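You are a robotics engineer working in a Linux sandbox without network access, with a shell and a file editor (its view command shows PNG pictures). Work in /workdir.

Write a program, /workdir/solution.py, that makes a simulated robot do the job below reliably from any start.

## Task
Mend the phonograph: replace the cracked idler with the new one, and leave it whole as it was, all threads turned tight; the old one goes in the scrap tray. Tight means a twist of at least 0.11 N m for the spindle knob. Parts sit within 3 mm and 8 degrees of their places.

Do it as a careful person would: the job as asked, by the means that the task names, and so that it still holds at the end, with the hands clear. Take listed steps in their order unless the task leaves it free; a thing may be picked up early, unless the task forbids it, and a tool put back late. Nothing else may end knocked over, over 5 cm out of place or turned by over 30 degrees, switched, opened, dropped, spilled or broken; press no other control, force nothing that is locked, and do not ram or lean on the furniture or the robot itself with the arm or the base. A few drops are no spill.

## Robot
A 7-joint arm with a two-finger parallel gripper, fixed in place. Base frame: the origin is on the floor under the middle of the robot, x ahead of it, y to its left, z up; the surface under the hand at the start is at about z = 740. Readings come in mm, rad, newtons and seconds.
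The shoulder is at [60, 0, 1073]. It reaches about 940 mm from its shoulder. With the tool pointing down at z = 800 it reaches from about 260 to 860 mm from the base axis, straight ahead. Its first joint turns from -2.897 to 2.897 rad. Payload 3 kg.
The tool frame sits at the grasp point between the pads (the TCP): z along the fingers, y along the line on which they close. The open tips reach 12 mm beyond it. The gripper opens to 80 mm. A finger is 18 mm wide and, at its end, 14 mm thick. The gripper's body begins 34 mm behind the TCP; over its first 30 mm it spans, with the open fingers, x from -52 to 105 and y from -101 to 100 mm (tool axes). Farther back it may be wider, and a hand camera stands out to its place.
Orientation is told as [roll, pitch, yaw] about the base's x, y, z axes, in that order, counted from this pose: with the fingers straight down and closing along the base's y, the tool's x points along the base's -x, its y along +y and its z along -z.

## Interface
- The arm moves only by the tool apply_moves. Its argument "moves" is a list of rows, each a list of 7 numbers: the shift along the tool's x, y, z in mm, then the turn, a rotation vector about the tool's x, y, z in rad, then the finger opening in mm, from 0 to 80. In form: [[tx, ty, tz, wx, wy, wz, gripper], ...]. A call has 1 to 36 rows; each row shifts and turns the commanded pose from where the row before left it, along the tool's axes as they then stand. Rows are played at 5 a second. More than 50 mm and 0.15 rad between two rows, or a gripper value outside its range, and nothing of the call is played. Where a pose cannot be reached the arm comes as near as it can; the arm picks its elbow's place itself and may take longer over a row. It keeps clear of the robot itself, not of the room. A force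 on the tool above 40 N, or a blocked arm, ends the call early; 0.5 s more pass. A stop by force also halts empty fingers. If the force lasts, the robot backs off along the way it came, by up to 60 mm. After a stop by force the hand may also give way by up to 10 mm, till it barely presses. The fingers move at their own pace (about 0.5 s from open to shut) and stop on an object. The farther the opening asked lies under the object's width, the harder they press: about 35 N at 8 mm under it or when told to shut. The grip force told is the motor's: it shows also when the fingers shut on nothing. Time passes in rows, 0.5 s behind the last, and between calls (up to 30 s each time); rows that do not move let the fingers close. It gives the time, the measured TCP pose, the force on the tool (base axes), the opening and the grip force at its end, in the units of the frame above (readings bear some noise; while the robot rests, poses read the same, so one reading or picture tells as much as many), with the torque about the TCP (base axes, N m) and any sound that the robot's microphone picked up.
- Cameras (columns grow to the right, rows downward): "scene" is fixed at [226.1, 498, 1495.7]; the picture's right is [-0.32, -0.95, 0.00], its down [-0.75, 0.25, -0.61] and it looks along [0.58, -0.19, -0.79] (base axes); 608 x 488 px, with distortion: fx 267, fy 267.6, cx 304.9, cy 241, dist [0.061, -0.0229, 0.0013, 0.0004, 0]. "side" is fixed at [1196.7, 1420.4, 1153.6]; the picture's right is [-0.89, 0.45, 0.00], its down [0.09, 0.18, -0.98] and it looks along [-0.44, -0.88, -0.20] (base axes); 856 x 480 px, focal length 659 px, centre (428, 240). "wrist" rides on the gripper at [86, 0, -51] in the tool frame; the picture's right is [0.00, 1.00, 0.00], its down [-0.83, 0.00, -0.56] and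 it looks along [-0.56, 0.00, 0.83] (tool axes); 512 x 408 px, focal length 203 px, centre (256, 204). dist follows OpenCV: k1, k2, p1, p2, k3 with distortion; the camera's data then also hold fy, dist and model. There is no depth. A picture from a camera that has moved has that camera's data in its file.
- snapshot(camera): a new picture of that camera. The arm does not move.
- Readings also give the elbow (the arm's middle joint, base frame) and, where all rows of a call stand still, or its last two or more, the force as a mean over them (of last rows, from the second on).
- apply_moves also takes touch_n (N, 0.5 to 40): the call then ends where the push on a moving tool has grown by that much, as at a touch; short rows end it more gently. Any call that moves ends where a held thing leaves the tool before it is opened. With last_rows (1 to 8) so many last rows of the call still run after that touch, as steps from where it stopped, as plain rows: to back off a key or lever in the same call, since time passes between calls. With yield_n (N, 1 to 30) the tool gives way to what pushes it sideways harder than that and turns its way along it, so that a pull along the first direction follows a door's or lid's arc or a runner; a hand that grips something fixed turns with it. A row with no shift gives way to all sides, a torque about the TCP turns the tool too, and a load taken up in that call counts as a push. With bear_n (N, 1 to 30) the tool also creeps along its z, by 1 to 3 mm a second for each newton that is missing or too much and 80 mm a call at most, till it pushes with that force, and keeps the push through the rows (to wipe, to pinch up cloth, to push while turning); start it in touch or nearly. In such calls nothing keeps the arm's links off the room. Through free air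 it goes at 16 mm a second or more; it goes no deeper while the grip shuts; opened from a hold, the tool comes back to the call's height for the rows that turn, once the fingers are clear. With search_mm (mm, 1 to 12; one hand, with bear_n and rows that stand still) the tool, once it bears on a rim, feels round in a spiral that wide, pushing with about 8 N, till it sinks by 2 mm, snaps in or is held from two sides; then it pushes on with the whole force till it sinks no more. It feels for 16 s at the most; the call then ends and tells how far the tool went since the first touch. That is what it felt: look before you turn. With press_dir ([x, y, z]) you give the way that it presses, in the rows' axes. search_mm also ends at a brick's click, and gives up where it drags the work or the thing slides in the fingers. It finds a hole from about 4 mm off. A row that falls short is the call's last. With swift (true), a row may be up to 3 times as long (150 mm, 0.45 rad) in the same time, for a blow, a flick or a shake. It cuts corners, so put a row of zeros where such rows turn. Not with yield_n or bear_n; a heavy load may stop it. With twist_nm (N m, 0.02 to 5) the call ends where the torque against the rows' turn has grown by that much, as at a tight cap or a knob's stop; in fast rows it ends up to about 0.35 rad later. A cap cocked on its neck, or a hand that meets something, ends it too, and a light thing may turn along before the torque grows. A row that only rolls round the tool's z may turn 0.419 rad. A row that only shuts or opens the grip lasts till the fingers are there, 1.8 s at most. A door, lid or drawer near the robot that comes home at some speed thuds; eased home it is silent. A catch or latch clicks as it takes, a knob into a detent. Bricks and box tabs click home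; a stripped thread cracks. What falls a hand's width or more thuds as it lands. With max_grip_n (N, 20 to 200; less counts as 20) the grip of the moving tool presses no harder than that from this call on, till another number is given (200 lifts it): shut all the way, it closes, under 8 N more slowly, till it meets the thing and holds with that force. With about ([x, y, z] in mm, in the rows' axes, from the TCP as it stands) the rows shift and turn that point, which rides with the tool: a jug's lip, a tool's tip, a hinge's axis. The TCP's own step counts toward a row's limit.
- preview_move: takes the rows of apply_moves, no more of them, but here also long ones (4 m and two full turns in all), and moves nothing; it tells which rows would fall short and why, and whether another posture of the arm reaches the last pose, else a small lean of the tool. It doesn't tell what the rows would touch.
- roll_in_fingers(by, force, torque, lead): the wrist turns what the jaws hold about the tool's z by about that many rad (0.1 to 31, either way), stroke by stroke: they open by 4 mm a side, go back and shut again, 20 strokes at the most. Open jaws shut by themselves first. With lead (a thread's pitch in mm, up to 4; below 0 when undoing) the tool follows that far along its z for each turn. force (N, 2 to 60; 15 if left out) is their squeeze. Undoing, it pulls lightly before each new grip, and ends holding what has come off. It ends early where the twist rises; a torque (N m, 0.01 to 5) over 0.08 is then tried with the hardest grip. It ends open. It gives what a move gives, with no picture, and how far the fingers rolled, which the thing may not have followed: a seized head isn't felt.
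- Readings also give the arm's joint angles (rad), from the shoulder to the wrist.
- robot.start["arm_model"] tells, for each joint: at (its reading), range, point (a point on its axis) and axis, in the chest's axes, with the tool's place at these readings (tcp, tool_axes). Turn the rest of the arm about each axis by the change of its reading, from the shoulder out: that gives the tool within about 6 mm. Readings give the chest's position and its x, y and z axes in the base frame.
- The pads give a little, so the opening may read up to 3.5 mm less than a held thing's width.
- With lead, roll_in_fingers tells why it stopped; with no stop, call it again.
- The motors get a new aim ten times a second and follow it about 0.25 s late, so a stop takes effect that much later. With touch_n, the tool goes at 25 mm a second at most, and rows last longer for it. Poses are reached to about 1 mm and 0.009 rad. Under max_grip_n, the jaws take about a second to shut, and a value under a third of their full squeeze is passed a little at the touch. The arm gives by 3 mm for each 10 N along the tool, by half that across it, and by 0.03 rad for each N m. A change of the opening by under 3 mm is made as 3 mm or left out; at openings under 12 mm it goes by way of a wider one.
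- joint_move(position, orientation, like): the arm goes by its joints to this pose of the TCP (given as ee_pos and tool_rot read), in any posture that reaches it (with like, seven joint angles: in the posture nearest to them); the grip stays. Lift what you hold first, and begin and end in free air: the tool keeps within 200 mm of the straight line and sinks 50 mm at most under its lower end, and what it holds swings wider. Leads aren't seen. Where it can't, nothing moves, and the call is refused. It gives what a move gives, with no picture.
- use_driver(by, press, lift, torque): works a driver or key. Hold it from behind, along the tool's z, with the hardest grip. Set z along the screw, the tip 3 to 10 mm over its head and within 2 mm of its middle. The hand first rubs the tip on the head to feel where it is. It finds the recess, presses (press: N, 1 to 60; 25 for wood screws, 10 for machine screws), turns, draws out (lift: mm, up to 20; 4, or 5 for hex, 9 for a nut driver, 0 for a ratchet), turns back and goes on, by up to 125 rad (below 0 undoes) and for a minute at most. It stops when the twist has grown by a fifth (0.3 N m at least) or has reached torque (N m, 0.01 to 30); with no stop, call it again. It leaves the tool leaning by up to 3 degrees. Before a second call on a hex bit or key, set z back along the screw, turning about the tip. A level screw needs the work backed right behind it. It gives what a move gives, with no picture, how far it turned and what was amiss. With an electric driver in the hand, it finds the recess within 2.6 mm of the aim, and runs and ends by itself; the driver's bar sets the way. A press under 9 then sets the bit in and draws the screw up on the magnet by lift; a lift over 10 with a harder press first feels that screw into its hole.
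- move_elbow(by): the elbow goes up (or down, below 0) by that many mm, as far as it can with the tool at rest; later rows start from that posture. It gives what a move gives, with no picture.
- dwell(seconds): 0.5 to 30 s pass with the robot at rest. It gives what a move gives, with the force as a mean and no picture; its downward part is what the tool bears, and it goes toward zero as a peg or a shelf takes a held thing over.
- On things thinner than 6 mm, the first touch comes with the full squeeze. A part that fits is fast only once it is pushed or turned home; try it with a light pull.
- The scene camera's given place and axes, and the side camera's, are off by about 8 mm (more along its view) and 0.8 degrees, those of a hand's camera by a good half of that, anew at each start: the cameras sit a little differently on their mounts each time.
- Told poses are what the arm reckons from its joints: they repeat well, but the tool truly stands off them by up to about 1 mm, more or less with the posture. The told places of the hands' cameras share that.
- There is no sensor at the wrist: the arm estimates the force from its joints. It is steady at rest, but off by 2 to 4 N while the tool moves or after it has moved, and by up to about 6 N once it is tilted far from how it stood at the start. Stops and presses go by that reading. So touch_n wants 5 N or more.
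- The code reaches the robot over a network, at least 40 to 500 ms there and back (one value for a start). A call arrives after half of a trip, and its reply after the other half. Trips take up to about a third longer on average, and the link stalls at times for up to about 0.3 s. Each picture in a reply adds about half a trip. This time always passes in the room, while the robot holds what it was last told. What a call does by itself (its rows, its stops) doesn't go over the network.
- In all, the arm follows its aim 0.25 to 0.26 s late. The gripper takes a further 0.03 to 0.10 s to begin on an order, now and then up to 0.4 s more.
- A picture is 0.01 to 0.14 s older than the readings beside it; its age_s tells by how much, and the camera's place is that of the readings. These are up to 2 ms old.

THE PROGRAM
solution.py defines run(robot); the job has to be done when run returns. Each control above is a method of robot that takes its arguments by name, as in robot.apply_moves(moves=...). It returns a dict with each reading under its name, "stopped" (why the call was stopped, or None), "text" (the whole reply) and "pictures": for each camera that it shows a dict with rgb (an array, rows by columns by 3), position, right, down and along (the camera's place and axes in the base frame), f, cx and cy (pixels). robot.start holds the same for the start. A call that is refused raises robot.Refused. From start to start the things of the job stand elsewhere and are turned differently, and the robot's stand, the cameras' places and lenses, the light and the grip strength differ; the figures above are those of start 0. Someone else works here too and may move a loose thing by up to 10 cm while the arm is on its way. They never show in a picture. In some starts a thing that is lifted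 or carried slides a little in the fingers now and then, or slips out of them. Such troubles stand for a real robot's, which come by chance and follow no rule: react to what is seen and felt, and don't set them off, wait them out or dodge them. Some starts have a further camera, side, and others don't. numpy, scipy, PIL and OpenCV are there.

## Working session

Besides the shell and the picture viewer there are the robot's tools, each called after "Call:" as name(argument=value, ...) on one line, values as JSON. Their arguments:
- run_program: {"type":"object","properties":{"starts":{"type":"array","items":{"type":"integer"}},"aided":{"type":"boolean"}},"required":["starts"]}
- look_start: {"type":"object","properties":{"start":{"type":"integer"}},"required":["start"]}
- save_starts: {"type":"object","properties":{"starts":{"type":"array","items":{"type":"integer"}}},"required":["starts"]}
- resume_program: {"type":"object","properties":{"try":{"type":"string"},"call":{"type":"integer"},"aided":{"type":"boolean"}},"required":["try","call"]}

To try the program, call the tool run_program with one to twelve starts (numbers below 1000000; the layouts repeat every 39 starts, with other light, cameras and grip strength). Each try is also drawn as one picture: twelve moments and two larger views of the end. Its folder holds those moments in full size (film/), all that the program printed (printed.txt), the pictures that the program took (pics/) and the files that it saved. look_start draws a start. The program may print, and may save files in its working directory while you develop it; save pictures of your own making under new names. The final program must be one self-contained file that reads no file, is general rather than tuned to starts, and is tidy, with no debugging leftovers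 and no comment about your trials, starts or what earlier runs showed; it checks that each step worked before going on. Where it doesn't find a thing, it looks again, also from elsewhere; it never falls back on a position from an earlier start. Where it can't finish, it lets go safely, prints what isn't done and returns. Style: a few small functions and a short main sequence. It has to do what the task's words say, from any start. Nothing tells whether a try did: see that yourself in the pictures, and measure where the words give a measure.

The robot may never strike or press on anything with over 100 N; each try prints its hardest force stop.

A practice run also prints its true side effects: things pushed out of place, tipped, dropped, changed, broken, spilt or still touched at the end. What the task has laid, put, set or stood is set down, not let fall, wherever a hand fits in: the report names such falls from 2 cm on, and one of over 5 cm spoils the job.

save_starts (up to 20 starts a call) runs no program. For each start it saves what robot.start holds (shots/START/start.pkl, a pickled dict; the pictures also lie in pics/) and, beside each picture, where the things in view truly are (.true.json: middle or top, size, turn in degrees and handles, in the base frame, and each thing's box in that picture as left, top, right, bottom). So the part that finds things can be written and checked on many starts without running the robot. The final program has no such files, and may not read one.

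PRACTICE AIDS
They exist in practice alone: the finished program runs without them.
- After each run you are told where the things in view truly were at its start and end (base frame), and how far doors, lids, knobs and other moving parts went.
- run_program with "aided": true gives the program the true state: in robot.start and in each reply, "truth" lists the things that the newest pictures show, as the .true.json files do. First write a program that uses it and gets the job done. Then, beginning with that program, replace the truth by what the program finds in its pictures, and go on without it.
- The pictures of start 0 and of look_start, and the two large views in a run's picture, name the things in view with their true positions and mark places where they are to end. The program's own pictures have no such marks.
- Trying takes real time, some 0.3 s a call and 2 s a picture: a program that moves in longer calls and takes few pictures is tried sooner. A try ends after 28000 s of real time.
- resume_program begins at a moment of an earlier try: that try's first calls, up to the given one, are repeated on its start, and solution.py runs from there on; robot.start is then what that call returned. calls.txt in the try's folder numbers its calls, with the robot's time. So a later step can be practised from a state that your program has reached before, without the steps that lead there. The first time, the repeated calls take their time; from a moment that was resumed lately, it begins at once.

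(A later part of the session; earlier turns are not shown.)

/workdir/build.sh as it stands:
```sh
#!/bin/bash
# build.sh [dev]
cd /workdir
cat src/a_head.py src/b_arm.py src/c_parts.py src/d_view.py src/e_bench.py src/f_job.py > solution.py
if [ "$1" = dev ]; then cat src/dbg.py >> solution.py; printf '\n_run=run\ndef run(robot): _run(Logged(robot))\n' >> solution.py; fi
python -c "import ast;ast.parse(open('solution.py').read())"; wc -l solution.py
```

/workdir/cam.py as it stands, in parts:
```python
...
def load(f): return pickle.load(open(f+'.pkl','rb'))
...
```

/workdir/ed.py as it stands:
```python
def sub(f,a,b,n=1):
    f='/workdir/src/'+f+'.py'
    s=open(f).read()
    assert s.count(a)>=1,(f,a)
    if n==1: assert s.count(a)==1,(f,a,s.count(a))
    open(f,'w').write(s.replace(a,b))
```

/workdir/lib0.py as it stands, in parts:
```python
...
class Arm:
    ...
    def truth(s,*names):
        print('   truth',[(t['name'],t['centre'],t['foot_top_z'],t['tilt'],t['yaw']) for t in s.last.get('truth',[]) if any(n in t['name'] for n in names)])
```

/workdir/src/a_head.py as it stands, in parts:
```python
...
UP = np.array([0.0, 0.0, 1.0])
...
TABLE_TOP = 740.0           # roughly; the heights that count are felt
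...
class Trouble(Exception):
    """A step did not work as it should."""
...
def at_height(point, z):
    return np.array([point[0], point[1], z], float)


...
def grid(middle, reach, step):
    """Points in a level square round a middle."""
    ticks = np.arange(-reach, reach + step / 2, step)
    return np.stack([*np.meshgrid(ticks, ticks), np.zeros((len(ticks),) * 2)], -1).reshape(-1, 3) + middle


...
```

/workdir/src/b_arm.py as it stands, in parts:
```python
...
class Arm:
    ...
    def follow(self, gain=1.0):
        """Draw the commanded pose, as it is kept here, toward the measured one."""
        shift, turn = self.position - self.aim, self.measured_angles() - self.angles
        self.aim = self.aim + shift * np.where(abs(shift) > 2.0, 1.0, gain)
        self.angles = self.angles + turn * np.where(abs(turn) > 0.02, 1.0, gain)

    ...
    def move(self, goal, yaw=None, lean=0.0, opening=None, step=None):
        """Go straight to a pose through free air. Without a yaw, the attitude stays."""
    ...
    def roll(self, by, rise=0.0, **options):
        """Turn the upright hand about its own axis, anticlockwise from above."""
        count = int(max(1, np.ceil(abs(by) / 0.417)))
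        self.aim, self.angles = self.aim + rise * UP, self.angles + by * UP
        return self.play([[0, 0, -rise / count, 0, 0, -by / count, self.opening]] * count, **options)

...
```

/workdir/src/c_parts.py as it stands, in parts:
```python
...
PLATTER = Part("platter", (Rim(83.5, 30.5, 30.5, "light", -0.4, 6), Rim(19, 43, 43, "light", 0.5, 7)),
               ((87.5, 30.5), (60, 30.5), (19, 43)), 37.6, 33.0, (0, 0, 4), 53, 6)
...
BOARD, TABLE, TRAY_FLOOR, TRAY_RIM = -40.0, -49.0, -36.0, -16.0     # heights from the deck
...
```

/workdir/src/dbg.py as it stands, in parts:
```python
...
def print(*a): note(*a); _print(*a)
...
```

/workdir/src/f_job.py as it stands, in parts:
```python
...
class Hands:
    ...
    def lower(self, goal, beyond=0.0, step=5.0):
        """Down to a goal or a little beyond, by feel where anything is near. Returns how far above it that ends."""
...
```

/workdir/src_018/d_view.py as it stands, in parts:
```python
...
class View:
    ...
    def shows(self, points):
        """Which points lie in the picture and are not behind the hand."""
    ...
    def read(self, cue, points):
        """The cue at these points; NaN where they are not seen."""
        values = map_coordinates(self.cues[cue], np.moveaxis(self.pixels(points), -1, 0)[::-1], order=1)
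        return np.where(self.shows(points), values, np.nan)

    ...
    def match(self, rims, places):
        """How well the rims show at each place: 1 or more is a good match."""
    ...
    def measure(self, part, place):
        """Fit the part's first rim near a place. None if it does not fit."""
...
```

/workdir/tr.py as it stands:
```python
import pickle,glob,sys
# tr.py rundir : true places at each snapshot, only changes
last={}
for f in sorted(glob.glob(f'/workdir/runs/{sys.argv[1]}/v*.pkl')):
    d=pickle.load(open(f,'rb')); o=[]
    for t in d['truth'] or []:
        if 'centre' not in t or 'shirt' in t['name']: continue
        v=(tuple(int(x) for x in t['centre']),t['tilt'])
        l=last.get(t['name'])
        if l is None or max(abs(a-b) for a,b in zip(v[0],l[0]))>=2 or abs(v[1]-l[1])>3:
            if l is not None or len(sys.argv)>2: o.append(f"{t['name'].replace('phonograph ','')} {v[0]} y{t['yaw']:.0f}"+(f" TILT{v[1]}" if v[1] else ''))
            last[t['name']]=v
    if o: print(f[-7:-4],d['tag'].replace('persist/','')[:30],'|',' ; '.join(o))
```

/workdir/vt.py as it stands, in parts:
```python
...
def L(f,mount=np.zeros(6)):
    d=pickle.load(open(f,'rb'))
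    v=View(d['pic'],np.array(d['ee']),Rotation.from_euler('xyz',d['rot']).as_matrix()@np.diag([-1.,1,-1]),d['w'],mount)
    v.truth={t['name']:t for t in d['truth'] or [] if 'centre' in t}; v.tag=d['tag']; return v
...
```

```bash
cd /workdir && python - <<'E'
from ed import sub
sub('f_job','''    arm.roll(start - arm.angles[2], rise=z - arm.aim[2])
    arm.follow(0.3)
    arm.move(at_height(axis, z), start)
''','''    arm.roll(start - arm.angles[2])
    if hands.lower(at_height(axis, z)) > 2.5:
        raise Trouble("the fingers did not get round the knob")
    arm.follow(0.3)
    arm.move(at_height(axis, z), start)
''')
sub('d_view','origin + turn.apply(line))) for line in outlines','origin + turn.apply(ring))) for ring in outlines')
E
./build.sh dev; grep -n "press_on/press\|press_on/touch\|pull " runs/022_start*/log.txt | grep -v "screw_on" | sed -E 's/runs\/022_//; s/log.txt:[0-9]*://; s/persist\///; s/ r \[[^]]*\]//; s/ q .* el [0-9]*//; s/ t [0-9.]* / /' | grep "press" | cut -c1-250; grep -n "slipped" -B8 -A25 runs/022_start45/log.txt | cut -c1-220
```

```text
962 solution.py
start10/141 press_on/take/lift/pull  p [754.4, 114.5, 818.9] e [-0.4, 0.9, 0.1] F [-1.0, -0.6, 0.6] Mz 0.2 w 13.9 28.1 
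start10/149 press_on/press/feel {'touch_n': 18} p [746.1, 199.7, 818.0] e [0.6, 0.4, 28.0] F [0.6, 1.0, 2.9] Mz 0.21 w 13.9 28.0 ['stopped in row 13: TOUCH']
start10/150 press_on/press/feel {'touch_n': 29} p [745.9, 199.5, 816.9] e [0.4, 0.2, 26.9] F [-0.6, 1.0, 4.5] Mz 0.19 w 13.9 28.2 ['heard: snap', 'stopped in row 18: TOUCH']
start13/143 press_on/take/lift/pull  p [785.2, 44.7, 819.5] e [-0.1, -0.3, 0.8] F [1.5, 0.0, -2.9] Mz -0.27 w 13.6 44.1 
start13/148 press_on/press/feel {'touch_n': 18} p [776.3, 131.1, 816.5] e [0.6, 0.5, 26.8] F [-0.4, -0.4, 1.4] Mz -0.19 w 13.6 43.9 ['heard: snap', 'stopped in row 12: TOUCH']
start20/143 press_on/take/lift/pull  p [767.0, 93.6, 818.8] e [0.1, 0.2, -0.2] F [-1.0, -0.4, -5.1] Mz -0.04 w 13.8 43.1 
start20/149 press_on/press/feel {'touch_n': 18} p [851.4, 71.0, 817.8] e [-0.1, -0.2, 27.9] F [1.3, 0.5, -0.4] Mz 0.08 w 13.8 43.5 ['stopped in row 12: TOUCH']
start20/150 press_on/press/feel {'touch_n': 29} p [851.8, 71.0, 816.1] e [0.3, -0.2, 26.3] F [-0.3, 0.3, 1.2] Mz 0.13 w 13.8 43.1 ['heard: snap', 'stopped in row 19: TOUCH']
start41/138 press_on/take/lift/pull  p [707.1, 50.1, 818.1] e [-0.2, -0.3, 0.0] F [0.5, -1.1, -1.5] Mz 0.08 w 13.5 41.8 
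start41/143 press_on/press/feel {'touch_n': 18} p [698.6, 135.4, 817.3] e [-0.1, -0.2, 28.1] F [-1.0, -1.1, 0.3] Mz 0.23 w 13.5 42.1 ['stopped in row 11: TOUCH']
start41/144 press_on/press/feel {'touch_n': 29} p [698.6, 135.0, 816.4] e [-0.1, -0.6, 27.1] F [-1.5, -1.4, 1.9] Mz 0.24 w 13.5 42.0 ['heard: snap', 'stopped in row 16: TOUCH']
start43/138 press_on/take/lift/pull  p [739.4, 102.2, 817.3] e [-0.2, 0.6, -1.1] F [0.2, -0.2, -1.0] Mz -0.36 w 13.8 37.2 
start43/143 press_on/press/feel {'touch_n': 18} p [741.0, 184.9, 815.3] e [0.8, 0.1, 26.5] F [-0.9, -0.1, 1.8] Mz -0.14 w 13.8 36.8 ['heard: snap', 'stopped in row 12: TOUCH']
start45/163 press_on/take/lift/pull  p [653.9, 111.6, 818.8] e [0.2, 0.0, 0.6] F [-0.4, 0.7, -2.8] Mz -0.01 w 13.7 30.8 
start45/168 press_on/press/feel {'touch_n': 18} p [646.3, 197.4, 815.9] e [0.5, 0.0, 26.8] F [-0.5, 0.8, 2.4] Mz -0.01 w 14.1 30.9 ['heard: snap', 'stopped in row 12: TOUCH']
start46/139 press_on/take/lift/pull  p [680.2, 155.1, 818.5] e [-0.1, -0.1, -0.2] F [-1.1, 0.7, -1.9] Mz -0.01 w 13.9 23.8 
start46/144 press_on/press/feel {'touch_n': 18} p [661.9, 236.4, 817.3] e [0.4, 0.7, 27.9] F [-2.0, 1.0, 4.6] Mz 0.38 w 13.9 22.6 ['stopped in row 11: TOUCH']
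start46/145 press_on/press/feel {'touch_n': 29} p [662.0, 236.1, 816.3] e [0.5, 0.4, 27.0] F [-2.7, 1.6, 6.2] Mz 0.28 w 13.9 23.0 ['heard: snap', 'stopped in row 16: TOUCH']
start47/143 press_on/take/lift/pull  p [694.7, 210.0, 818.3] e [-0.6, -0.3, 0.2] F [1.7, 0.7, -0.4] Mz -0.14 w 13.7 37.1 
start47/148 press_on/press/feel {'touch_n': 18} p [670.9, 293.2, 816.9] e [-0.3, 0.5, 28.0] F [0.4, 2.7, 3.5] Mz 0.0 w 13.7 37.2 ['stopped in row 11: TOUCH']
start47/149 press_on/press/feel {'touch_n': 29} p [670.7, 292.9, 815.8] e [-0.5, 0.2, 26.9] F [0.5, 1.9, 5.3] Mz 0.09 w 13.7 37.4 ['heard: snap', 'stopped in row 17: TOUCH']
start50/139 press_on/take/lift/pull  p [781.5, -3.8, 818.0] e [-0.0, 0.3, -0.3] F [-1.8, -0.1, -0.9] Mz -0.08 w 14.0 30.2 
start50/144 press_on/press/feel {'touch_n': 18} p [772.5, 77.6, 815.3] e [0.4, -0.5, 26.6] F [-3.5, -1.7, -0.7] Mz 0.04 w 14.0 29.4 ['heard: snap', 'stopped in row 12: TOUCH']
start51/137 press_on/take/lift/pull  p [654.5, 88.3, 819.2] e [-0.3, -0.1, 0.2] F [-0.6, -0.6, 0.4] Mz 0.07 w 13.7 39.1 
start51/142 press_on/press/feel {'touch_n': 18} p [647.6, 175.5, 817.1] e [0.5, 0.4, 26.9] F [-0.9, 0.2, 1.1] Mz 0.16 w 13.7 38.3 ['heard: snap', 'stopped in row 10: TOUCH']
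start53/154 press_on/take/lift/pull  p [658.6, 193.4, 818.2] e [-0.3, 0.3, -0.5] F [-0.2, 1.6, 0.8] Mz 0.07 w 13.9 29.6 
start53/159 press_on/press/feel {'touch_n': 18} p [652.1, 274.5, 815.3] e [0.6, -0.1, 26.3] F [0.0, 1.1, 1.4] Mz 0.35 w 13.9 30.3 ['heard: snap', 'stopped in row 13: TOUCH']
start55/140 press_on/take/lift/pull  p [791.7, 89.5, 818.6] e [-0.3, 0.0, -0.4] F [-1.6, 1.3, -0.9] Mz 0.02 w 14.1 28.1 
start55/145 press_on/press/feel {'touch_n': 18} p [777.8, 172.3, 815.6] e [0.8, 0.9, 26.4] F [-0.4, 3.2, 0.2] Mz 0.07 w 13.8 28.3 ['heard: snap', 'stopped in row 13: TOUCH']
101-101 persist/scrap/take/approach/inspect/look snapshot
102-102 persist/scrap/take/grip/lower/feel {'touch_n': 6.0} t 174.6 p [645.5, 197.3, 818.4] e [-0.6, 0.0, -0.3] r [-0.002, 0.002, 0.181] F [-0.2, -0.2, 1.9] Mz 0.12 w 52.5 0.1 q [0.12, 0.22] el 1291 
103-103 persist/scrap/take/grip/lower/feel {'touch_n': 6.0} t 176.0 p [645.5, 197.1, 806.6] e [-0.6, -0.2, -0.1] r [-0.002, 0.0, 0.181] F [0.2, -1.9, 0.8] Mz 0.13 w 52.5 0.1 q [0.11, 0.22] el 1286 
104-104 persist/scrap/take/grip/grip/stay  t 177.6 p [645.5, 197.1, 806.6] e [-0.6, -0.2, -0.1] r [-0.002, 0.0, 0.181] F [0.1, -1.68, 1.1] Mz 0.13 w 42.2 31.0 q [0.11, 0.22] el 1286 
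105-105 persist/scrap/take/lift/pull  t 178.7 p [645.0, 196.9, 822.9] e [-1.1, -0.4, 0.2] r [0.0, 0.0, 0.181] F [0.7, -0.5, -0.2] Mz -0.05 w 42.2 30.8 q [0.12, 0.21] el 1294 
106-106 persist/scrap/take/lift/rise/move  t 179.8 p [645.6, 197.2, 832.9] e [-0.5, -0.1, -0.0] r [-0.002, 0.002, 0.181] F [-1.1, 0.5, 0.9] Mz -0.08 w 42.2 31.1 q [0.12, 0.21] el 1299 
107-107 persist/scrap/pass_over/rise/move  t 181.4 p [645.8, 196.7, 872.3] e [-0.1, -0.6, 0.4] r [0.0, 0.0, 0.181] F [-0.7, -0.4, -1.5] Mz -0.01 w 42.2 31.1 q [0.13, 0.2] el 1315 
108-108 persist/scrap/pass_over/move  t 183.2 p [620.0, 335.2, 871.9] e [32.9, -171.1, -0.0] r [-0.004, -0.002, -0.183] F [0.1, -0.5, 1.7] Mz -0.04 w 0.0 22.9 q [0.09, 0.77] el 1295 ['stopped in row 6: the held thing lef
109:the cracked idler slipped out of the fingers; trying again
110-109 persist/let_go/rise/move  t 184.3 p [620.0, 334.5, 919.5] e [0.0, -0.7, 0.3] r [-0.002, -0.002, -0.18] F [0.0, 0.6, -0.8] Mz 0.03 w 0.0 22.7 q [0.1, 0.76] el 1313 
111-110 persist/let_go/move  t 185.2 p [620.1, 334.6, 919.2] e [0.1, -0.6, 0.0] r [-0.002, -0.002, -0.18] F [0.0, 0.3, -0.6] Mz 0.01 w 0.0 23.3 q [0.1, 0.76] el 1313 
112-111 persist/lookouts/travel/pass_over/move  t 187.5 p [602.5, 156.2, 919.3] e [-0.4, 0.3, 0.1] r [0.0, -0.002, 0.277] F [-0.2, -2.5, 1.8] Mz 0.01 w 0.0 22.8 q [0.11, 0.03] el 1358 
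113-112 persist/lookouts/look snapshot
114-113 seek/<genexpr>/lookouts/travel/pass_over/move  t 189.9 p [602.5, 156.1, 919.4] e [0.0, -0.1, 0.2] r [0.0, -0.004, 0.277] F [-1.7, -1.6, 0.8] Mz 0.01 w 0.0 23.3 q [0.11, 0.03] el 1358 
115-114 scrap/take/approach/seek/<genexpr>/lookouts/look snapshot
116-115 scrap/take/approach/travel/pass_over/move  t 194.0 p [625.0, 256.3, 869.2] e [-0.1, 0.4, -1.0] r [0.002, 0.002, 1.683] F [0.5, -0.6, 2.0] Mz -0.04 w 52.5 0.0 q [0.33, -1.1] el 1309 
117-116 persist/scrap/take/approach/travel/pass_over/raise_elbow {'by': 100} t 195.0 p [625.1, 256.4, 869.5] e [0.0, 0.4, -0.4] r [0.002, 0.0, 1.681] F [0.7, -0.9, 1.9] Mz -0.05 w 52.5 0.1 q [0.33, -1.1] el 1311 
118-117 scrap/take/approach/travel/lower/move  t 195.9 p [625.4, 256.0, 854.4] e [0.3, 0.1, -0.8] r [0.002, 0.002, 1.681] F [-0.1, 0.5, 1.7] Mz 0.09 w 52.5 0.1 q [0.33, -1.09] el 1303 
119-118 scrap/take/approach/travel/lower/feel {'touch_n': 6.0} t 197.8 p [624.5, 255.9, 833.1] e [-0.6, 0.0, 0.4] r [0.002, 0.0, 1.681] F [-1.1, -2.0, 0.6] Mz 0.08 w 52.5 0.1 q [0.31, -1.07] el 1293 
120-119 persist/scrap/take/approach/inspect/look snapshot
121-120 persist/scrap/take/grip/lower/feel {'touch_n': 6.0} t 199.9 p [627.6, 255.1, 813.8] e [0.1, 0.0, -0.9] r [0.002, 0.0, 1.681] F [-0.3, -0.8, 1.4] Mz 0.0 w 52.5 0.0 q [0.3, -1.07] el 1282 
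122-121 persist/scrap/take/grip/lower/feel {'touch_n': 6.0} t 201.4 p [627.1, 254.7, 802.9] e [-0.4, -0.4, 0.2] r [0.002, 0.0, 1.681] F [2.0, -1.8, 2.7] Mz 0.0 w 52.5 0.3 q [0.29, -1.06] el 1277 
123-122 persist/scrap/take/grip/grip/stay  t 202.9 p [627.1, 254.6, 802.9] e [-0.4, -0.5, 0.2] r [0.002, 0.0, 1.681] F [1.71, -1.86, 2.75] Mz 0.0 w 42.9 31.4 q [0.29, -1.06] el 1277 
124-123 persist/scrap/take/lift/pull  t 204.0 p [627.7, 255.1, 819.2] e [0.2, 0.0, 0.5] r [0.002, 0.0, 1.681] F [-1.9, -1.8, -0.4] Mz 0.0 w 42.9 30.8 q [0.3, -1.07] el 1286 
125-124 persist/scrap/pass_over/rise/move  t 205.8 p [627.2, 255.0, 861.0] e [-0.3, -0.1, 0.1] r [0.002, 0.0, 1.681] F [-1.6, -1.7, -0.3] Mz -0.09 w 42.9 31.2 q [0.33, -1.09] el 1306 
126-125 persist/scrap/pass_over/move  t 210.1 p [587.3, 505.8, 860.2] e [0.2, -0.5, -0.7] r [0.002, -0.001, -0.613] F [1.0, -0.2, 1.8] Mz 0.02 w 42.9 30.9 q [-0.05, 1.35] el 1232 
127-126 persist/scrap/pass_over/raise_elbow {'by': 100} t 211.0 p [586.9, 506.1, 860.7] e [-0.3, -0.1, 0.0] r [0.002, 0.0, -0.613] F [-0.5, 0.4, 0.5] Mz 0.04 w 42.9 31.0 q [-0.05, 1.35] el 1232 
128-127 persist/scrap/look snapshot
129-128 persist/scrap/set_down/pass_over/move  t 212.7 p [595.3, 506.0, 799.5] e [0.1, 0.0, 0.7] r [0.0, 0.0, -0.62] F [0.3, 0.4, 0.4] Mz 0.03 w 42.9 30.8 q [-0.05, 1.35] el 1194 
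130-129 persist/scrap/set_down/lower/feel {'touch_n': 6.0} t 215.3 p [595.1, 505.6, 766.8] e [-0.1, -0.4, 9.1] r [-0.002, 0.0, -0.62] F [-0.4, -1.0, 4.0] Mz 0.09 w 42.9 31.4 q [-0.04, 1.35] el 1174 ['stopped in row 10: T
131-130 persist/scrap/set_down/release/grip/stay  t 216.2 p [595.1, 505.6, 766.7] e [-0.1, -0.4, -0.1] r [-0.002, 0.0, -0.62] F [-0.08, -0.64, 3.28] Mz 0.1 w 52.9 0.0 q [-0.04, 1.35] el 1174 
132-131 persist/scrap/rise/move  t 217.3 p [594.7, 505.6, 836.2] e [-0.5, -0.4, -0.6] r [-0.002, 0.0, -0.62] F [-0.3, -1.0, 1.3] Mz -0.09 w 52.9 0.0 q [-0.05, 1.35] el 1213 
133-132 persist/scrap/look snapshot
134-133 persist/scrap/inspect/look snapshotTraceback (most recent call last):
  File "<stdin>", line 11, in <module>
  File "/workdir/ed.py", line 4, in sub
    assert s.count(a)>=1,(f,a)
           ^^^^^^^^^^^^^
AssertionError: ('/workdir/src/d_view.py', 'origin + turn.apply(line))) for line in outlines')
```

```bash
cd /workdir && grep -ln "def find_case_yaw" src/* && python - <<'E'
from ed import sub
import subprocess
f=subprocess.getoutput('grep -l "def find_case_yaw" src/*').split('/')[1][:-3]
sub(f,'origin + turn.apply(line))) for line in outlines','origin + turn.apply(ring))) for ring in outlines')
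E
./build.sh dev; grep -n "screw_on" runs/022_start10/log.txt | head -1 | cut -c1-100
```

```text
src/e_bench.py
962 solution.py
171:171 screw_on/take/approach/travel/pass_over/move  t 293.8 p [703.5, -12.6, 870.4] e [0.7, 0.2, -
```

Call:
run_program(starts=[56,57,58], aided=true)

```text
start 56: the program ran to its end; ended at 478 s after 262 calls; force stops 3, the hardest at 161 N; side effects: none; picture: runs/023_start56/film.png
truly, at the start (base frame, mm): phonograph case middle [708.0, 244.0, 797.0], turned 95.0 degrees; new idler middle [717.0, 435.0, 753.0], turned 90.0 degrees; phonograph platter middle [707.0, 204.0, 814.0], turned 95.0 degrees; spindle knob middle [707.0, 204.0, 844.0], turned 95.0 degrees; scrap tray top [647.0, 555.0, 753.0], turned 90.0 degrees; phonograph leaflet middle [420.0, 186.0, 873.0], turned 90.0 degrees
truly, at the end (base frame, mm): phonograph case middle [706.0, 245.0, 797.0], turned 94.0 degrees; new idler middle [743.0, 249.0, 797.0], turned -172.0 degrees; phonograph platter middle [705.0, 205.0, 814.0], turned 90.0 degrees; spindle knob middle [704.0, 205.0, 844.0], turned -24.0 degrees; cracked idler middle [645.0, 557.0, 757.0], turned -72.0 degrees; scrap tray top [647.0, 555.0, 753.0], turned 90.0 degrees; project board middle [687.0, 225.0, 744.0], turned 90.0 degrees; phonograph leaflet middle [420.0, 186.0, 873.0], turned 90.0 degrees; scrap tray middle [647.0, 555.0, 761.0], turned 90.0 degrees
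the arm was stopped (stopped in row 14: the force on the tool passed its limit at 92 N (the readings are from after the stop); the commanded pose is now the measured one); trying again
the arm was stopped (stopped in row 14: the force on the tool passed its limit at 86 N (the readings are from after the stop); the commanded pose is now the measured one); trying again
the arm was stopped (stopped in row 14: the force on the tool passed its limit at 161 N (the readings are from after the stop); the commanded pose is now the measured one); trying again
The phonograph is mended.

start 57: the program ran to its end; ended at 404 s after 233 calls; force stops 0; side effects: none; picture: runs/023_start57/film.png
truly, at the start (base frame, mm): phonograph case middle [660.0, 275.0, 797.0], turned 93.0 degrees; new idler middle [667.0, 485.0, 753.0], turned 90.0 degrees; phonograph platter middle [658.0, 235.0, 814.0], turned 93.0 degrees; spindle knob middle [658.0, 235.0, 844.0], turned 93.0 degrees; scrap tray top [597.0, 605.0, 753.0], turned 90.0 degrees; phonograph leaflet middle [372.0, 275.0, 873.0], turned 90.0 degrees
truly, at the end (base frame, mm): phonograph case middle [661.0, 275.0, 797.0], turned 93.0 degrees; new idler middle [697.0, 279.0, 797.0], turned 170.0 degrees; phonograph platter middle [658.0, 235.0, 814.0], turned 93.0 degrees; spindle knob middle [658.0, 235.0, 844.0], turned -19.0 degrees; cracked idler middle [598.0, 606.0, 757.0], turned -72.0 degrees; scrap tray top [597.0, 605.0, 753.0], turned 90.0 degrees; project board middle [637.0, 275.0, 744.0], turned 90.0 degrees; phonograph leaflet middle [372.0, 275.0, 873.0], turned 90.0 degrees; scrap tray middle [597.0, 605.0, 761.0], turned 90.0 degrees
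The phonograph is mended.

start 58: the program ran to its end; ended at 392 s after 232 calls; force stops 0; side effects: none; picture: runs/023_start58/film.png
truly, at the start (base frame, mm): phonograph case middle [718.0, 128.0, 797.0], turned 87.0 degrees; new idler middle [767.0, 335.0, 753.0], turned 90.0 degrees; phonograph platter middle [711.0, 88.0, 814.0], turned 87.0 degrees; spindle knob middle [711.0, 88.0, 844.0], turned 87.0 degrees; scrap tray top [697.0, 455.0, 753.0], turned 90.0 degrees; phonograph leaflet middle [472.0, 125.0, 873.0], turned 90.0 degrees
truly, at the end (base frame, mm): phonograph case middle [717.0, 128.0, 797.0], turned 87.0 degrees; new idler middle [753.0, 128.0, 797.0], turned 171.0 degrees; phonograph platter middle [710.0, 89.0, 814.0], turned 79.0 degrees; spindle knob middle [710.0, 89.0, 844.0], turned -34.0 degrees; cracked idler middle [697.0, 456.0, 757.0], turned -136.0 degrees; scrap tray top [697.0, 455.0, 753.0], turned 90.0 degrees; project board middle [737.0, 125.0, 744.0], turned 90.0 degrees; phonograph leaflet middle [472.0, 125.0, 873.0], turned 90.0 degrees; scrap tray middle [697.0, 455.0, 761.0], turned 90.0 degrees
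The phonograph is mended.
```

```bash
cd /workdir && grep -n "passed its limit" -B7 -A3 runs/023_start56/log.txt | cut -c1-330; python tr.py 023_start56 | tail -20
```

```text
1-1 persist/survey/find_platter/move  t 2.0 p [620.9, 149.3, 1089.6] e [0.9, -0.7, -0.4] r [-0.003, 0.0, 0.0] F [0.0, -0.4, 0.0] Mz -0.09 w 80.0 0.1 q [-0.09, 0.26] el 1381 
2-2 persist/survey/find_platter/look snapshot
3-3 persist/survey/find_platter/move  t 5.5 p [619.7, -149.6, 1090.3] e [-0.3, 0.4, 0.3] r [-0.003, -0.003, 0.0] F [-0.3, 0.5, 0.8] Mz -0.06 w 80.0 0.0 q [-0.33, -0.28] el 1381 
4-4 persist/survey/find_platter/look snapshot
5-5 persist/survey/find_platter/move  t 10.3 p [480.6, 399.4, 1091.0] e [0.6, -0.6, 1.0] r [0.0, 0.0, -0.002] F [0.8, -0.2, -0.6] Mz 0.07 w 80.0 0.1 q [0.25, 0.78] el 1381 
6-6 persist/survey/find_platter/look snapshot
7:7 persist/survey/find_platter/move  t 14.6 p [479.8, -131.3, 1089.1] e [-0.2, 268.7, -0.9] r [-0.009, 0.002, 0.0] F [1.2, 4.1, 0.5] Mz 0.0 w 80.0 0.0 q [-0.4, -0.17] el 1395 ['stops so far: 1, the hardest at 92 N', 'stopped in row 14: the force on the tool passed its limit at 92 N (the readings are from after the stop); the co
8:the arm was stopped (stopped in row 14: the force on the tool passed its limit at 92 N (the readings are from after the stop); the commanded pose is now the measured one); trying again
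9-8 persist/let_go/move  t 15.5 p [479.3, -130.7, 1090.6] e [-0.5, 0.6, 0.6] r [0.007, 0.0, 0.007] F [0.9, 2.9, 1.0] Mz 0.05 w 80.0 0.0 q [-0.41, -0.18] el 1395 ['stops so far: 1, the hardest at 92 N']
10-9 persist/survey/find_platter/move  t 17.6 p [619.3, 151.9, 1093.8] e [-0.7, 1.9, 3.8] r [0.012, 0.002, 0.002] F [0.3, -1.3, 1.2] Mz -0.11 w 80.0 0.0 q [-0.1, 0.25] el 1381 ['stops so far: 1, the hardest at 92 N']
11-10 persist/survey/find_platter/move  t 18.6 p [619.3, 151.1, 1089.7] e [-0.7, 1.1, -0.3] r [0.005, -0.003, 0.002] F [1.2, -0.3, 0.5] Mz -0.04 w 80.0 0.0 q [-0.1, 0.25] el 1381 ['stops so far: 1, the hardest at 92 N']
12-11 persist/survey/find_platter/look snapshot
13-12 persist/survey/find_platter/move  t 21.6 p [619.3, -150.0, 1088.2] e [-0.7, 0.0, -1.8] r [0.005, -0.007, 0.004] F [0.4, -1.0, 0.7] Mz 0.18 w 80.0 0.1 q [-0.34, -0.29] el 1380 ['stops so far: 1, the hardest at 92 N']
14-13 persist/survey/find_platter/look snapshot
15-14 persist/survey/find_platter/move  t 25.6 p [480.3, 401.0, 1090.7] e [0.3, 1.0, 0.7] r [-0.001, 0.005, 0.004] F [1.2, -0.5, 0.0] Mz 0.19 w 80.0 0.1 q [0.24, 0.77] el 1380 ['stops so far: 1, the hardest at 92 N']
16-15 persist/survey/find_platter/look snapshot
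17:16 persist/survey/find_platter/move  t 30.0 p [479.4, -130.8, 1088.1] e [-0.6, 269.2, -1.9] r [-0.003, 0.005, 0.0] F [1.8, 4.5, -0.9] Mz 0.09 w 80.0 0.1 q [-0.44, -0.16] el 1393 ['stops so far: 2, the hardest at 92 N', 'stopped in row 14: the force on the tool passed its limit at 86 N (the readings are from after the stop); t
18:the arm was stopped (stopped in row 14: the force on the tool passed its limit at 86 N (the readings are from after the stop); the commanded pose is now the measured one); trying again
19-17 persist/let_go/rise/move  t 31.7 p [479.0, -128.5, 1090.5] e [-0.4, 2.3, 0.5] r [0.005, 0.005, 0.0] F [0.5, -0.3, 0.3] Mz 0.09 w 80.0 0.0 q [-0.44, -0.16] el 1394 ['stops so far: 2, the hardest at 92 N']
20-18 persist/let_go/move  t 32.6 p [478.6, -130.4, 1090.4] e [-0.8, 0.4, 0.4] r [0.007, -0.004, 0.002] F [0.9, 2.3, 1.5] Mz 0.0 w 80.0 0.0 q [-0.44, -0.16] el 1393 ['stops so far: 2, the hardest at 92 N']
21-19 persist/survey/find_platter/move  t 35.5 p [619.6, 148.2, 1092.5] e [-0.4, -1.8, 2.5] r [0.01, -0.002, 0.0] F [1.2, -1.7, 0.0] Mz 0.01 w 80.0 0.1 q [-0.15, 0.24] el 1381 ['stops so far: 2, the hardest at 92 N']
22-20 persist/survey/find_platter/move  t 37.2 p [618.9, 150.5, 1090.4] e [-1.1, 0.5, 0.4] r [0.009, -0.002, 0.0] F [1.5, 0.0, 0.9] Mz 0.11 w 80.0 0.1 q [-0.14, 0.25] el 1381 ['stops so far: 2, the hardest at 92 N']
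23-21 persist/survey/find_platter/look snapshot
24-22 persist/survey/find_platter/move  t 40.0 p [619.5, -150.3, 1089.2] e [-0.5, -0.3, -0.8] r [0.007, 0.002, 0.005] F [0.0, -0.5, 0.7] Mz -0.07 w 80.0 0.0 q [-0.38, -0.3] el 1381 ['stops so far: 2, the hardest at 92 N']
25-23 persist/survey/find_platter/look snapshot
26-24 persist/survey/find_platter/move  t 43.9 p [479.7, 400.1, 1089.6] e [-0.3, 0.1, -0.4] r [-0.004, -0.003, 0.0] F [0.4, -1.9, 0.7] Mz 0.1 w 80.0 0.1 q [0.21, 0.78] el 1381 ['stops so far: 2, the hardest at 92 N']
27-25 persist/survey/find_platter/look snapshot
28:26 persist/survey/find_platter/move  t 47.8 p [480.0, -130.7, 1090.4] e [0.0, 269.3, 0.4] r [-0.002, -0.005, -0.002] F [0.8, -0.5, -0.4] Mz -0.06 w 80.0 0.1 q [-0.46, -0.14] el 1393 ['stops so far: 3, the hardest at 161 N', 'stopped in row 14: the force on the tool passed its limit at 161 N (the readings are from after the st
29:the arm was stopped (stopped in row 14: the force on the tool passed its limit at 161 N (the readings are from after the stop); the commanded pose is now the measured one); trying again
30-27 persist/let_go/move  t 48.7 p [479.7, -130.6, 1089.6] e [-0.3, 0.1, -0.4] r [0.004, -0.005, 0.0] F [1.5, -0.7, 1.0] Mz 0.03 w 80.0 0.2 q [-0.47, -0.15] el 1393 ['stops so far: 3, the hardest at 161 N']
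31-28 persist/survey/find_platter/move  t 50.9 p [619.5, 151.3, 1091.4] e [-0.5, 1.3, 1.4] r [0.005, -0.002, 0.0] F [-0.8, -0.8, 1.2] Mz -0.04 w 80.0 0.0 q [-0.17, 0.25] el 1381 ['stops so far: 3, the hardest at 161 N']
32-29 persist/survey/find_platter/look snapshot
101 put_aside/take/approach/inspec | spindle knob (707, 35, 757) y3
115 put_aside/take/approach/inspec | platter (642, -69, 770) y90
127 scrap/take/approach/inspect/lo | idler cap (757, 165, 794) y91
136 scrap/look | cracked idler (644, 558, 875) y-66 TILT9
141 scrap/look | cracked idler (645, 557, 757) y-72
160 put_on/confirm/inspect/look | new idler (744, 249, 797) y-172
176 press_on/confirm/inspect/look | idler cap (744, 249, 808) y92
180 put_on/take/approach/inspect/l | platter (704, -74, 771) y93
194 put_on/confirm/inspect/look | platter (706, 204, 814) y90
215 screw_on/confirm/inspect/look | spindle knob (705, 204, 850) y-136
```

View /workdir/runs/023_start56/film.png

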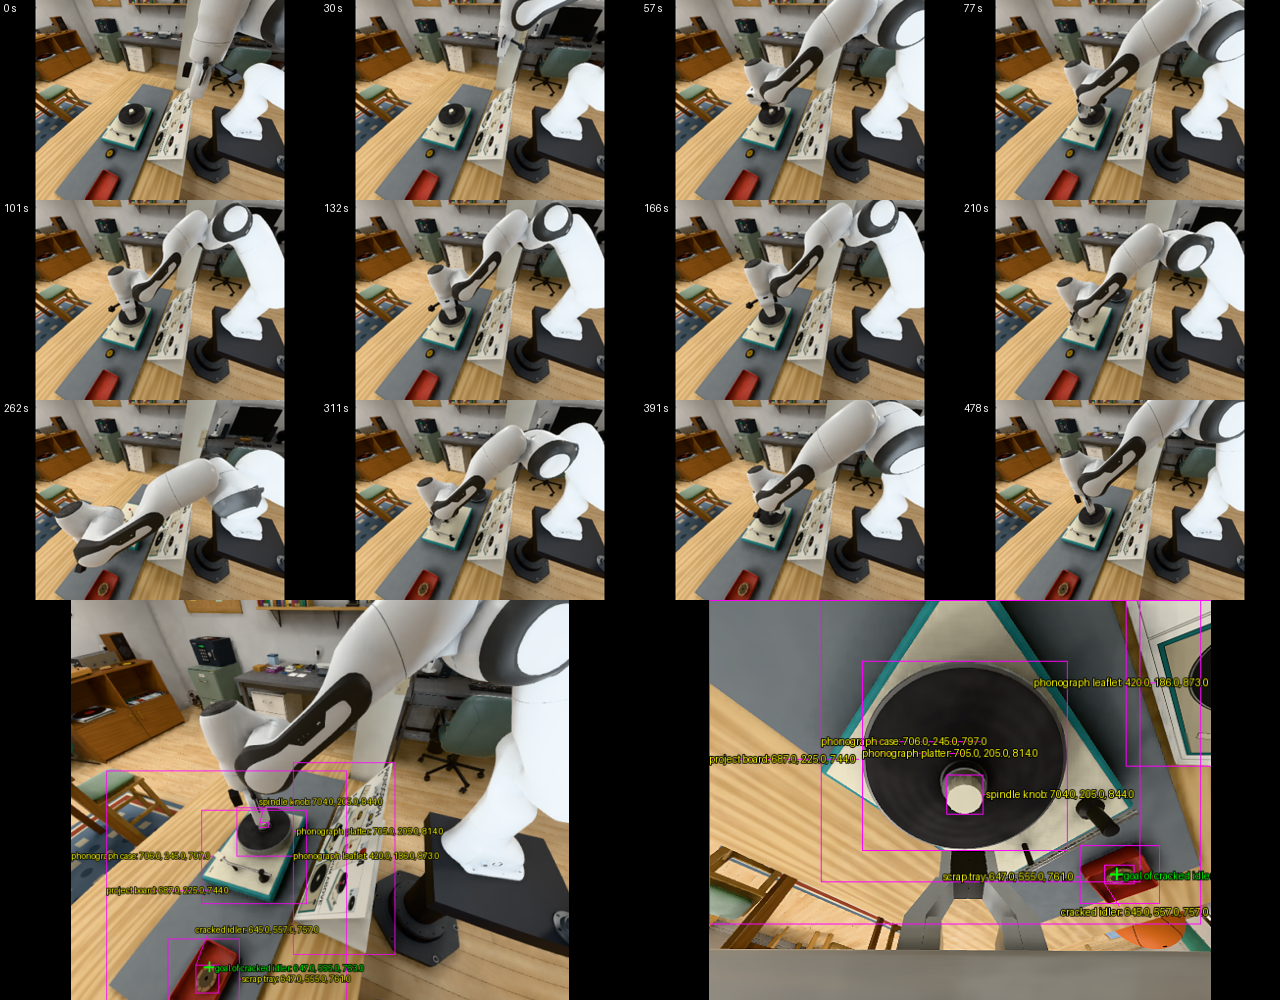

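```bash
cd /workdir && cat vt.py vm.py; ls runs/023_start56 runs/023_start56/pics | head -60; ls shots | wc -l; ls shots | tr '\n' ' '
```

```text
import pickle,glob,time,re,os
exec(''.join(open(f'/workdir/src/{n}.py').read() for n in ('a_head','b_arm','c_parts','d_view','e_bench')))
def L(f,mount=np.zeros(6)):
    d=pickle.load(open(f,'rb'))
    v=View(d['pic'],np.array(d['ee']),Rotation.from_euler('xyz',d['rot']).as_matrix()@np.diag([-1.,1,-1]),d['w'],mount)
    v.truth={t['name']:t for t in d['truth'] or [] if 'centre' in t}; v.tag=d['tag']; return v
def logof(run):
    f=f'/workdir/runs/{run}/log.txt'
    return open(f if os.path.exists(f) else f'/workdir/runs/{run}/printed.txt').read()
def replay(run):
    c=f'/workdir/runs/{run}/cal.pk'
    if os.path.exists(c): return pickle.load(open(c,'rb'))
    vs=[L(f) for f in sorted(glob.glob(f'/workdir/runs/{run}/v*.pkl'))[:6]]
    z=float(re.search(r'survey/touch_top/feel.*? p \[[^,]*, [^,]*, ([^]]*)\]',logof(run)).group(1))
    p=at_height(vs[0].truth['phonograph platter']['centre'],z-TIPS-(KNOB.seat[2]+KNOB.height-PLATTER.seat[2]))
    r=calibrate(vs,p); pickle.dump(r,open(c,'wb')); return r
RUNS=[f'019_start{s}' for s in (10,22,0,1,3,9,17,24,32,5,13,30)]+['018_start20']
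import sys,cv2,numpy as np,pickle
out=sys.argv[1]; cols=int(sys.argv[2]); sc=float(sys.argv[3]); fs=sys.argv[4:]
ims=[]
for f in fs:
    i=pickle.load(open(f,'rb'))['pic']['rgb'][:,:,::-1].copy()
    i=cv2.resize(i,None,fx=sc,fy=sc,interpolation=cv2.INTER_CUBIC if sc>1 else cv2.INTER_AREA)
    cv2.putText(i,f.split('start')[-1][:-4],(4,i.shape[0]-8),0,.5,(255,0,255),2); ims.append(i)
while len(ims)%cols: ims.append(ims[0]*0)
cv2.imwrite(out,np.vstack([np.hstack(ims[i:i+cols]) for i in range(0,len(ims),cols)]))
runs/023_start56:
calls.txt
film
film.png
log.txt
pics
printed.txt
solution.py
v002.pkl
v004.pkl
v006.pkl
v011.pkl
v013.pkl
v015.pkl
v021.pkl
v023.pkl
v025.pkl
v029.pkl
v031.pkl
v034.pkl
v036.pkl
v038.pkl
v040.pkl
v047.pkl
v101.pkl
v115.pkl
v127.pkl
v136.pkl
v141.pkl
v142.pkl
v148.pkl
v160.pkl
v164.pkl
v176.pkl
v180.pkl
v182.pkl
v194.pkl
v198.pkl
v215.pkl

runs/023_start56/pics:
000_scene.json
000_scene.png
000_side.json
000_side.png
000_wrist.json
000_wrist.png
002_wrist.json
002_wrist.png
005_wrist.json
005_wrist.png
007_wrist.json
007_wrist.png
013_wrist.json
013_wrist.png
016_wrist.json
016_wrist.png
018_wrist.json
018_wrist.png
026_wrist.json
39
0 1 10 11 12 13 14 15 16 17 18 19 2 20 21 22 23 24 25 26 27 28 29 3 30 31 32 33 34 35 36 37 38 4 5 6 7 8 9 
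```

```bash
cd /workdir && python vm.py pics/m1.png 2 1.3 runs/023_start56/v00{2,4,6}.pkl runs/023_start56/v029.pkl && cat > t10.py <<'E'
exec(open('vt.py').read())
import sys
for n in (2,11,21,29):
    v=L(f'runs/023_start56/v{n:03d}.pkl')
    pl=grid([650,150,TABLE_TOP-TABLE+PLATTER.seat[2]],320,4)
    pl=pl[v.shows(pl+30.5*UP)]
    sc=v.match(PLATTER.rims,pl); p=pl[sc.argmax()]
    print(n,sc.max(),p,v.match(PLATTER.rims[:1],p[None]),v.match(PLATTER.rims[1:],p[None]),v.measure(PLATTER,p),v.truth['phonograph platter']['centre'])
E
python t10.py
```

```text
2 2.3926563262939453 [698. 210. 793.] [2.89312935] [2.39265633] None [707.0, 204.0, 814.0]
11 2.4308929443359375 [698. 210. 793.] [2.90663385] [2.43089294] None [707.0, 204.0, 814.0]
21 2.5454959869384766 [698. 210. 793.] [2.91279173] [2.54549599] None [707.0, 204.0, 814.0]
29 2.434743642807007 [702. 206. 793.] [2.43474364] [2.78508401] [699.33935821 208.40346678 793.        ] [707.0, 204.0, 814.0]
```

View /workdir/pics/m1.png

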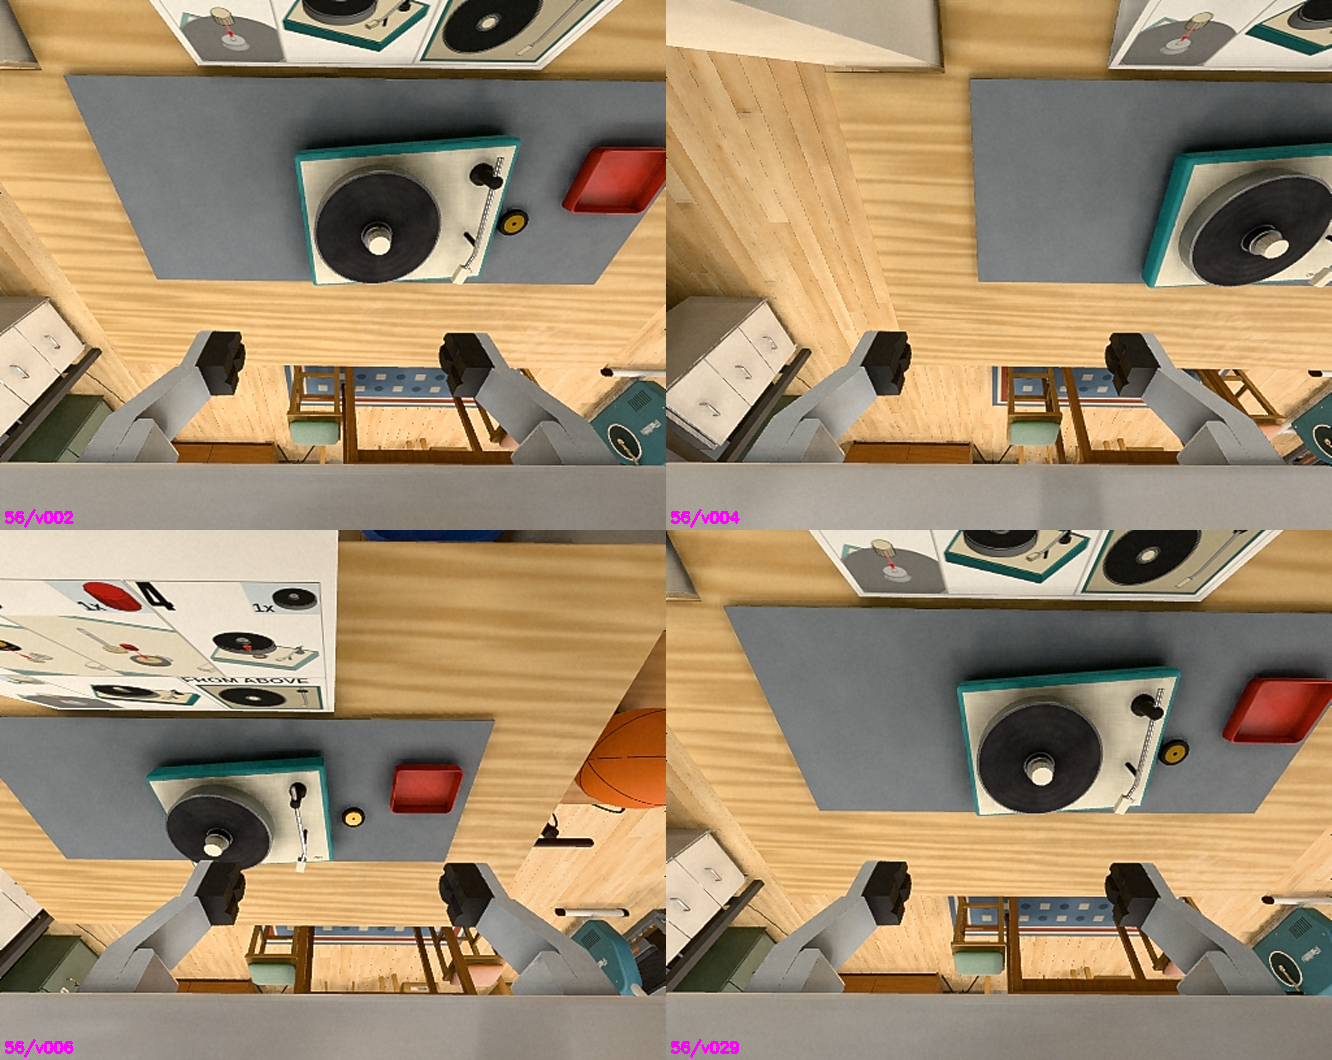

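```bash
cd /workdir && ls shots/17 shots/17/pics && python - <<'E'
import cv2,numpy as np,pickle
for k,(a,b) in enumerate([(0,20),(20,39)]):
    ims=[]
    for s in range(a,b):
        d=pickle.load(open(f'shots/{s}/start.pkl','rb'))
        i=d['pictures']['scene']['rgb'][:,:,::-1]
        i=cv2.resize(i,(380,305),interpolation=cv2.INTER_AREA).copy()
        cv2.putText(i,str(s),(4,24),0,.8,(255,0,255),2); ims.append(i)
        print(s,d['ee_pos'],end='; ')
    while len(ims)%5: ims.append(ims[0]*0)
    cv2.imwrite(f'pics/sc{k}.png',np.vstack([np.hstack(ims[i:i+5]) for i in range(0,len(ims),5)]))
E
```

```text
shots/17:
pics
start.pkl

shots/17/pics:
000_scene.json
000_scene.png
000_scene.true.json
000_side.json
000_side.png
000_side.true.json
000_wrist.json
000_wrist.png
000_wrist.true.json
0 [402.6, 113.9, 1071.9]; 1 [374.6, 87.2, 1120.9]; 2 [478.2, -14.8, 1102.5]; 3 [374.2, -168.9, 1082.8]; 4 [531.6, -128.3, 1051.5]; 5 [408.9, 171.3, 1069.6]; 6 [401.4, -146.7, 1049.4]; 7 [386.9, 292.2, 1124.7]; 8 [539.1, -150.2, 1101.5]; 9 [317.4, 461.8, 1068.6]; 10 [404.8, 387.0, 1034.4]; 11 [377.1, 120.8, 1066.6]; 12 [477.6, 184.7, 1045.0]; 13 [502.2, -191.1, 1022.2]; 14 [402.2, 81.1, 1093.7]; 15 [529.3, -130.7, 1090.0]; 16 [360.5, 325.1, 1060.0]; 17 [223.2, 490.7, 1076.0]; 18 [306.7, 389.5, 1109.7]; 19 [347.8, -187.7, 1085.6]; 20 [423.1, 310.9, 1085.6]; 21 [162.0, 361.9, 1067.6]; 22 [407.1, 228.9, 1085.2]; 23 [387.7, 370.5, 1065.0]; 24 [481.3, 55.7, 1054.4]; 25 [376.0, 282.4, 1044.4]; 26 [413.7, 253.2, 1073.8]; 27 [345.0, 404.0, 1093.9]; 28 [294.5, 385.6, 1116.1]; 29 [558.7, -19.7, 1056.2]; 30 [483.4, -161.2, 1105.7]; 31 [453.6, 273.2, 1038.1]; 32 [450.3, -109.6, 1113.7]; 33 [389.4, 130.1, 1125.0]; 34 [374.6, -167.4, 1099.5]; 35 [330.1, 407.0, 1072.3]; 36 [419.3, -243.6, 1055.9];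 37 [465.7, -136.5, 1084.2]; 38 [470.3, 136.0, 1112.7]; 
```

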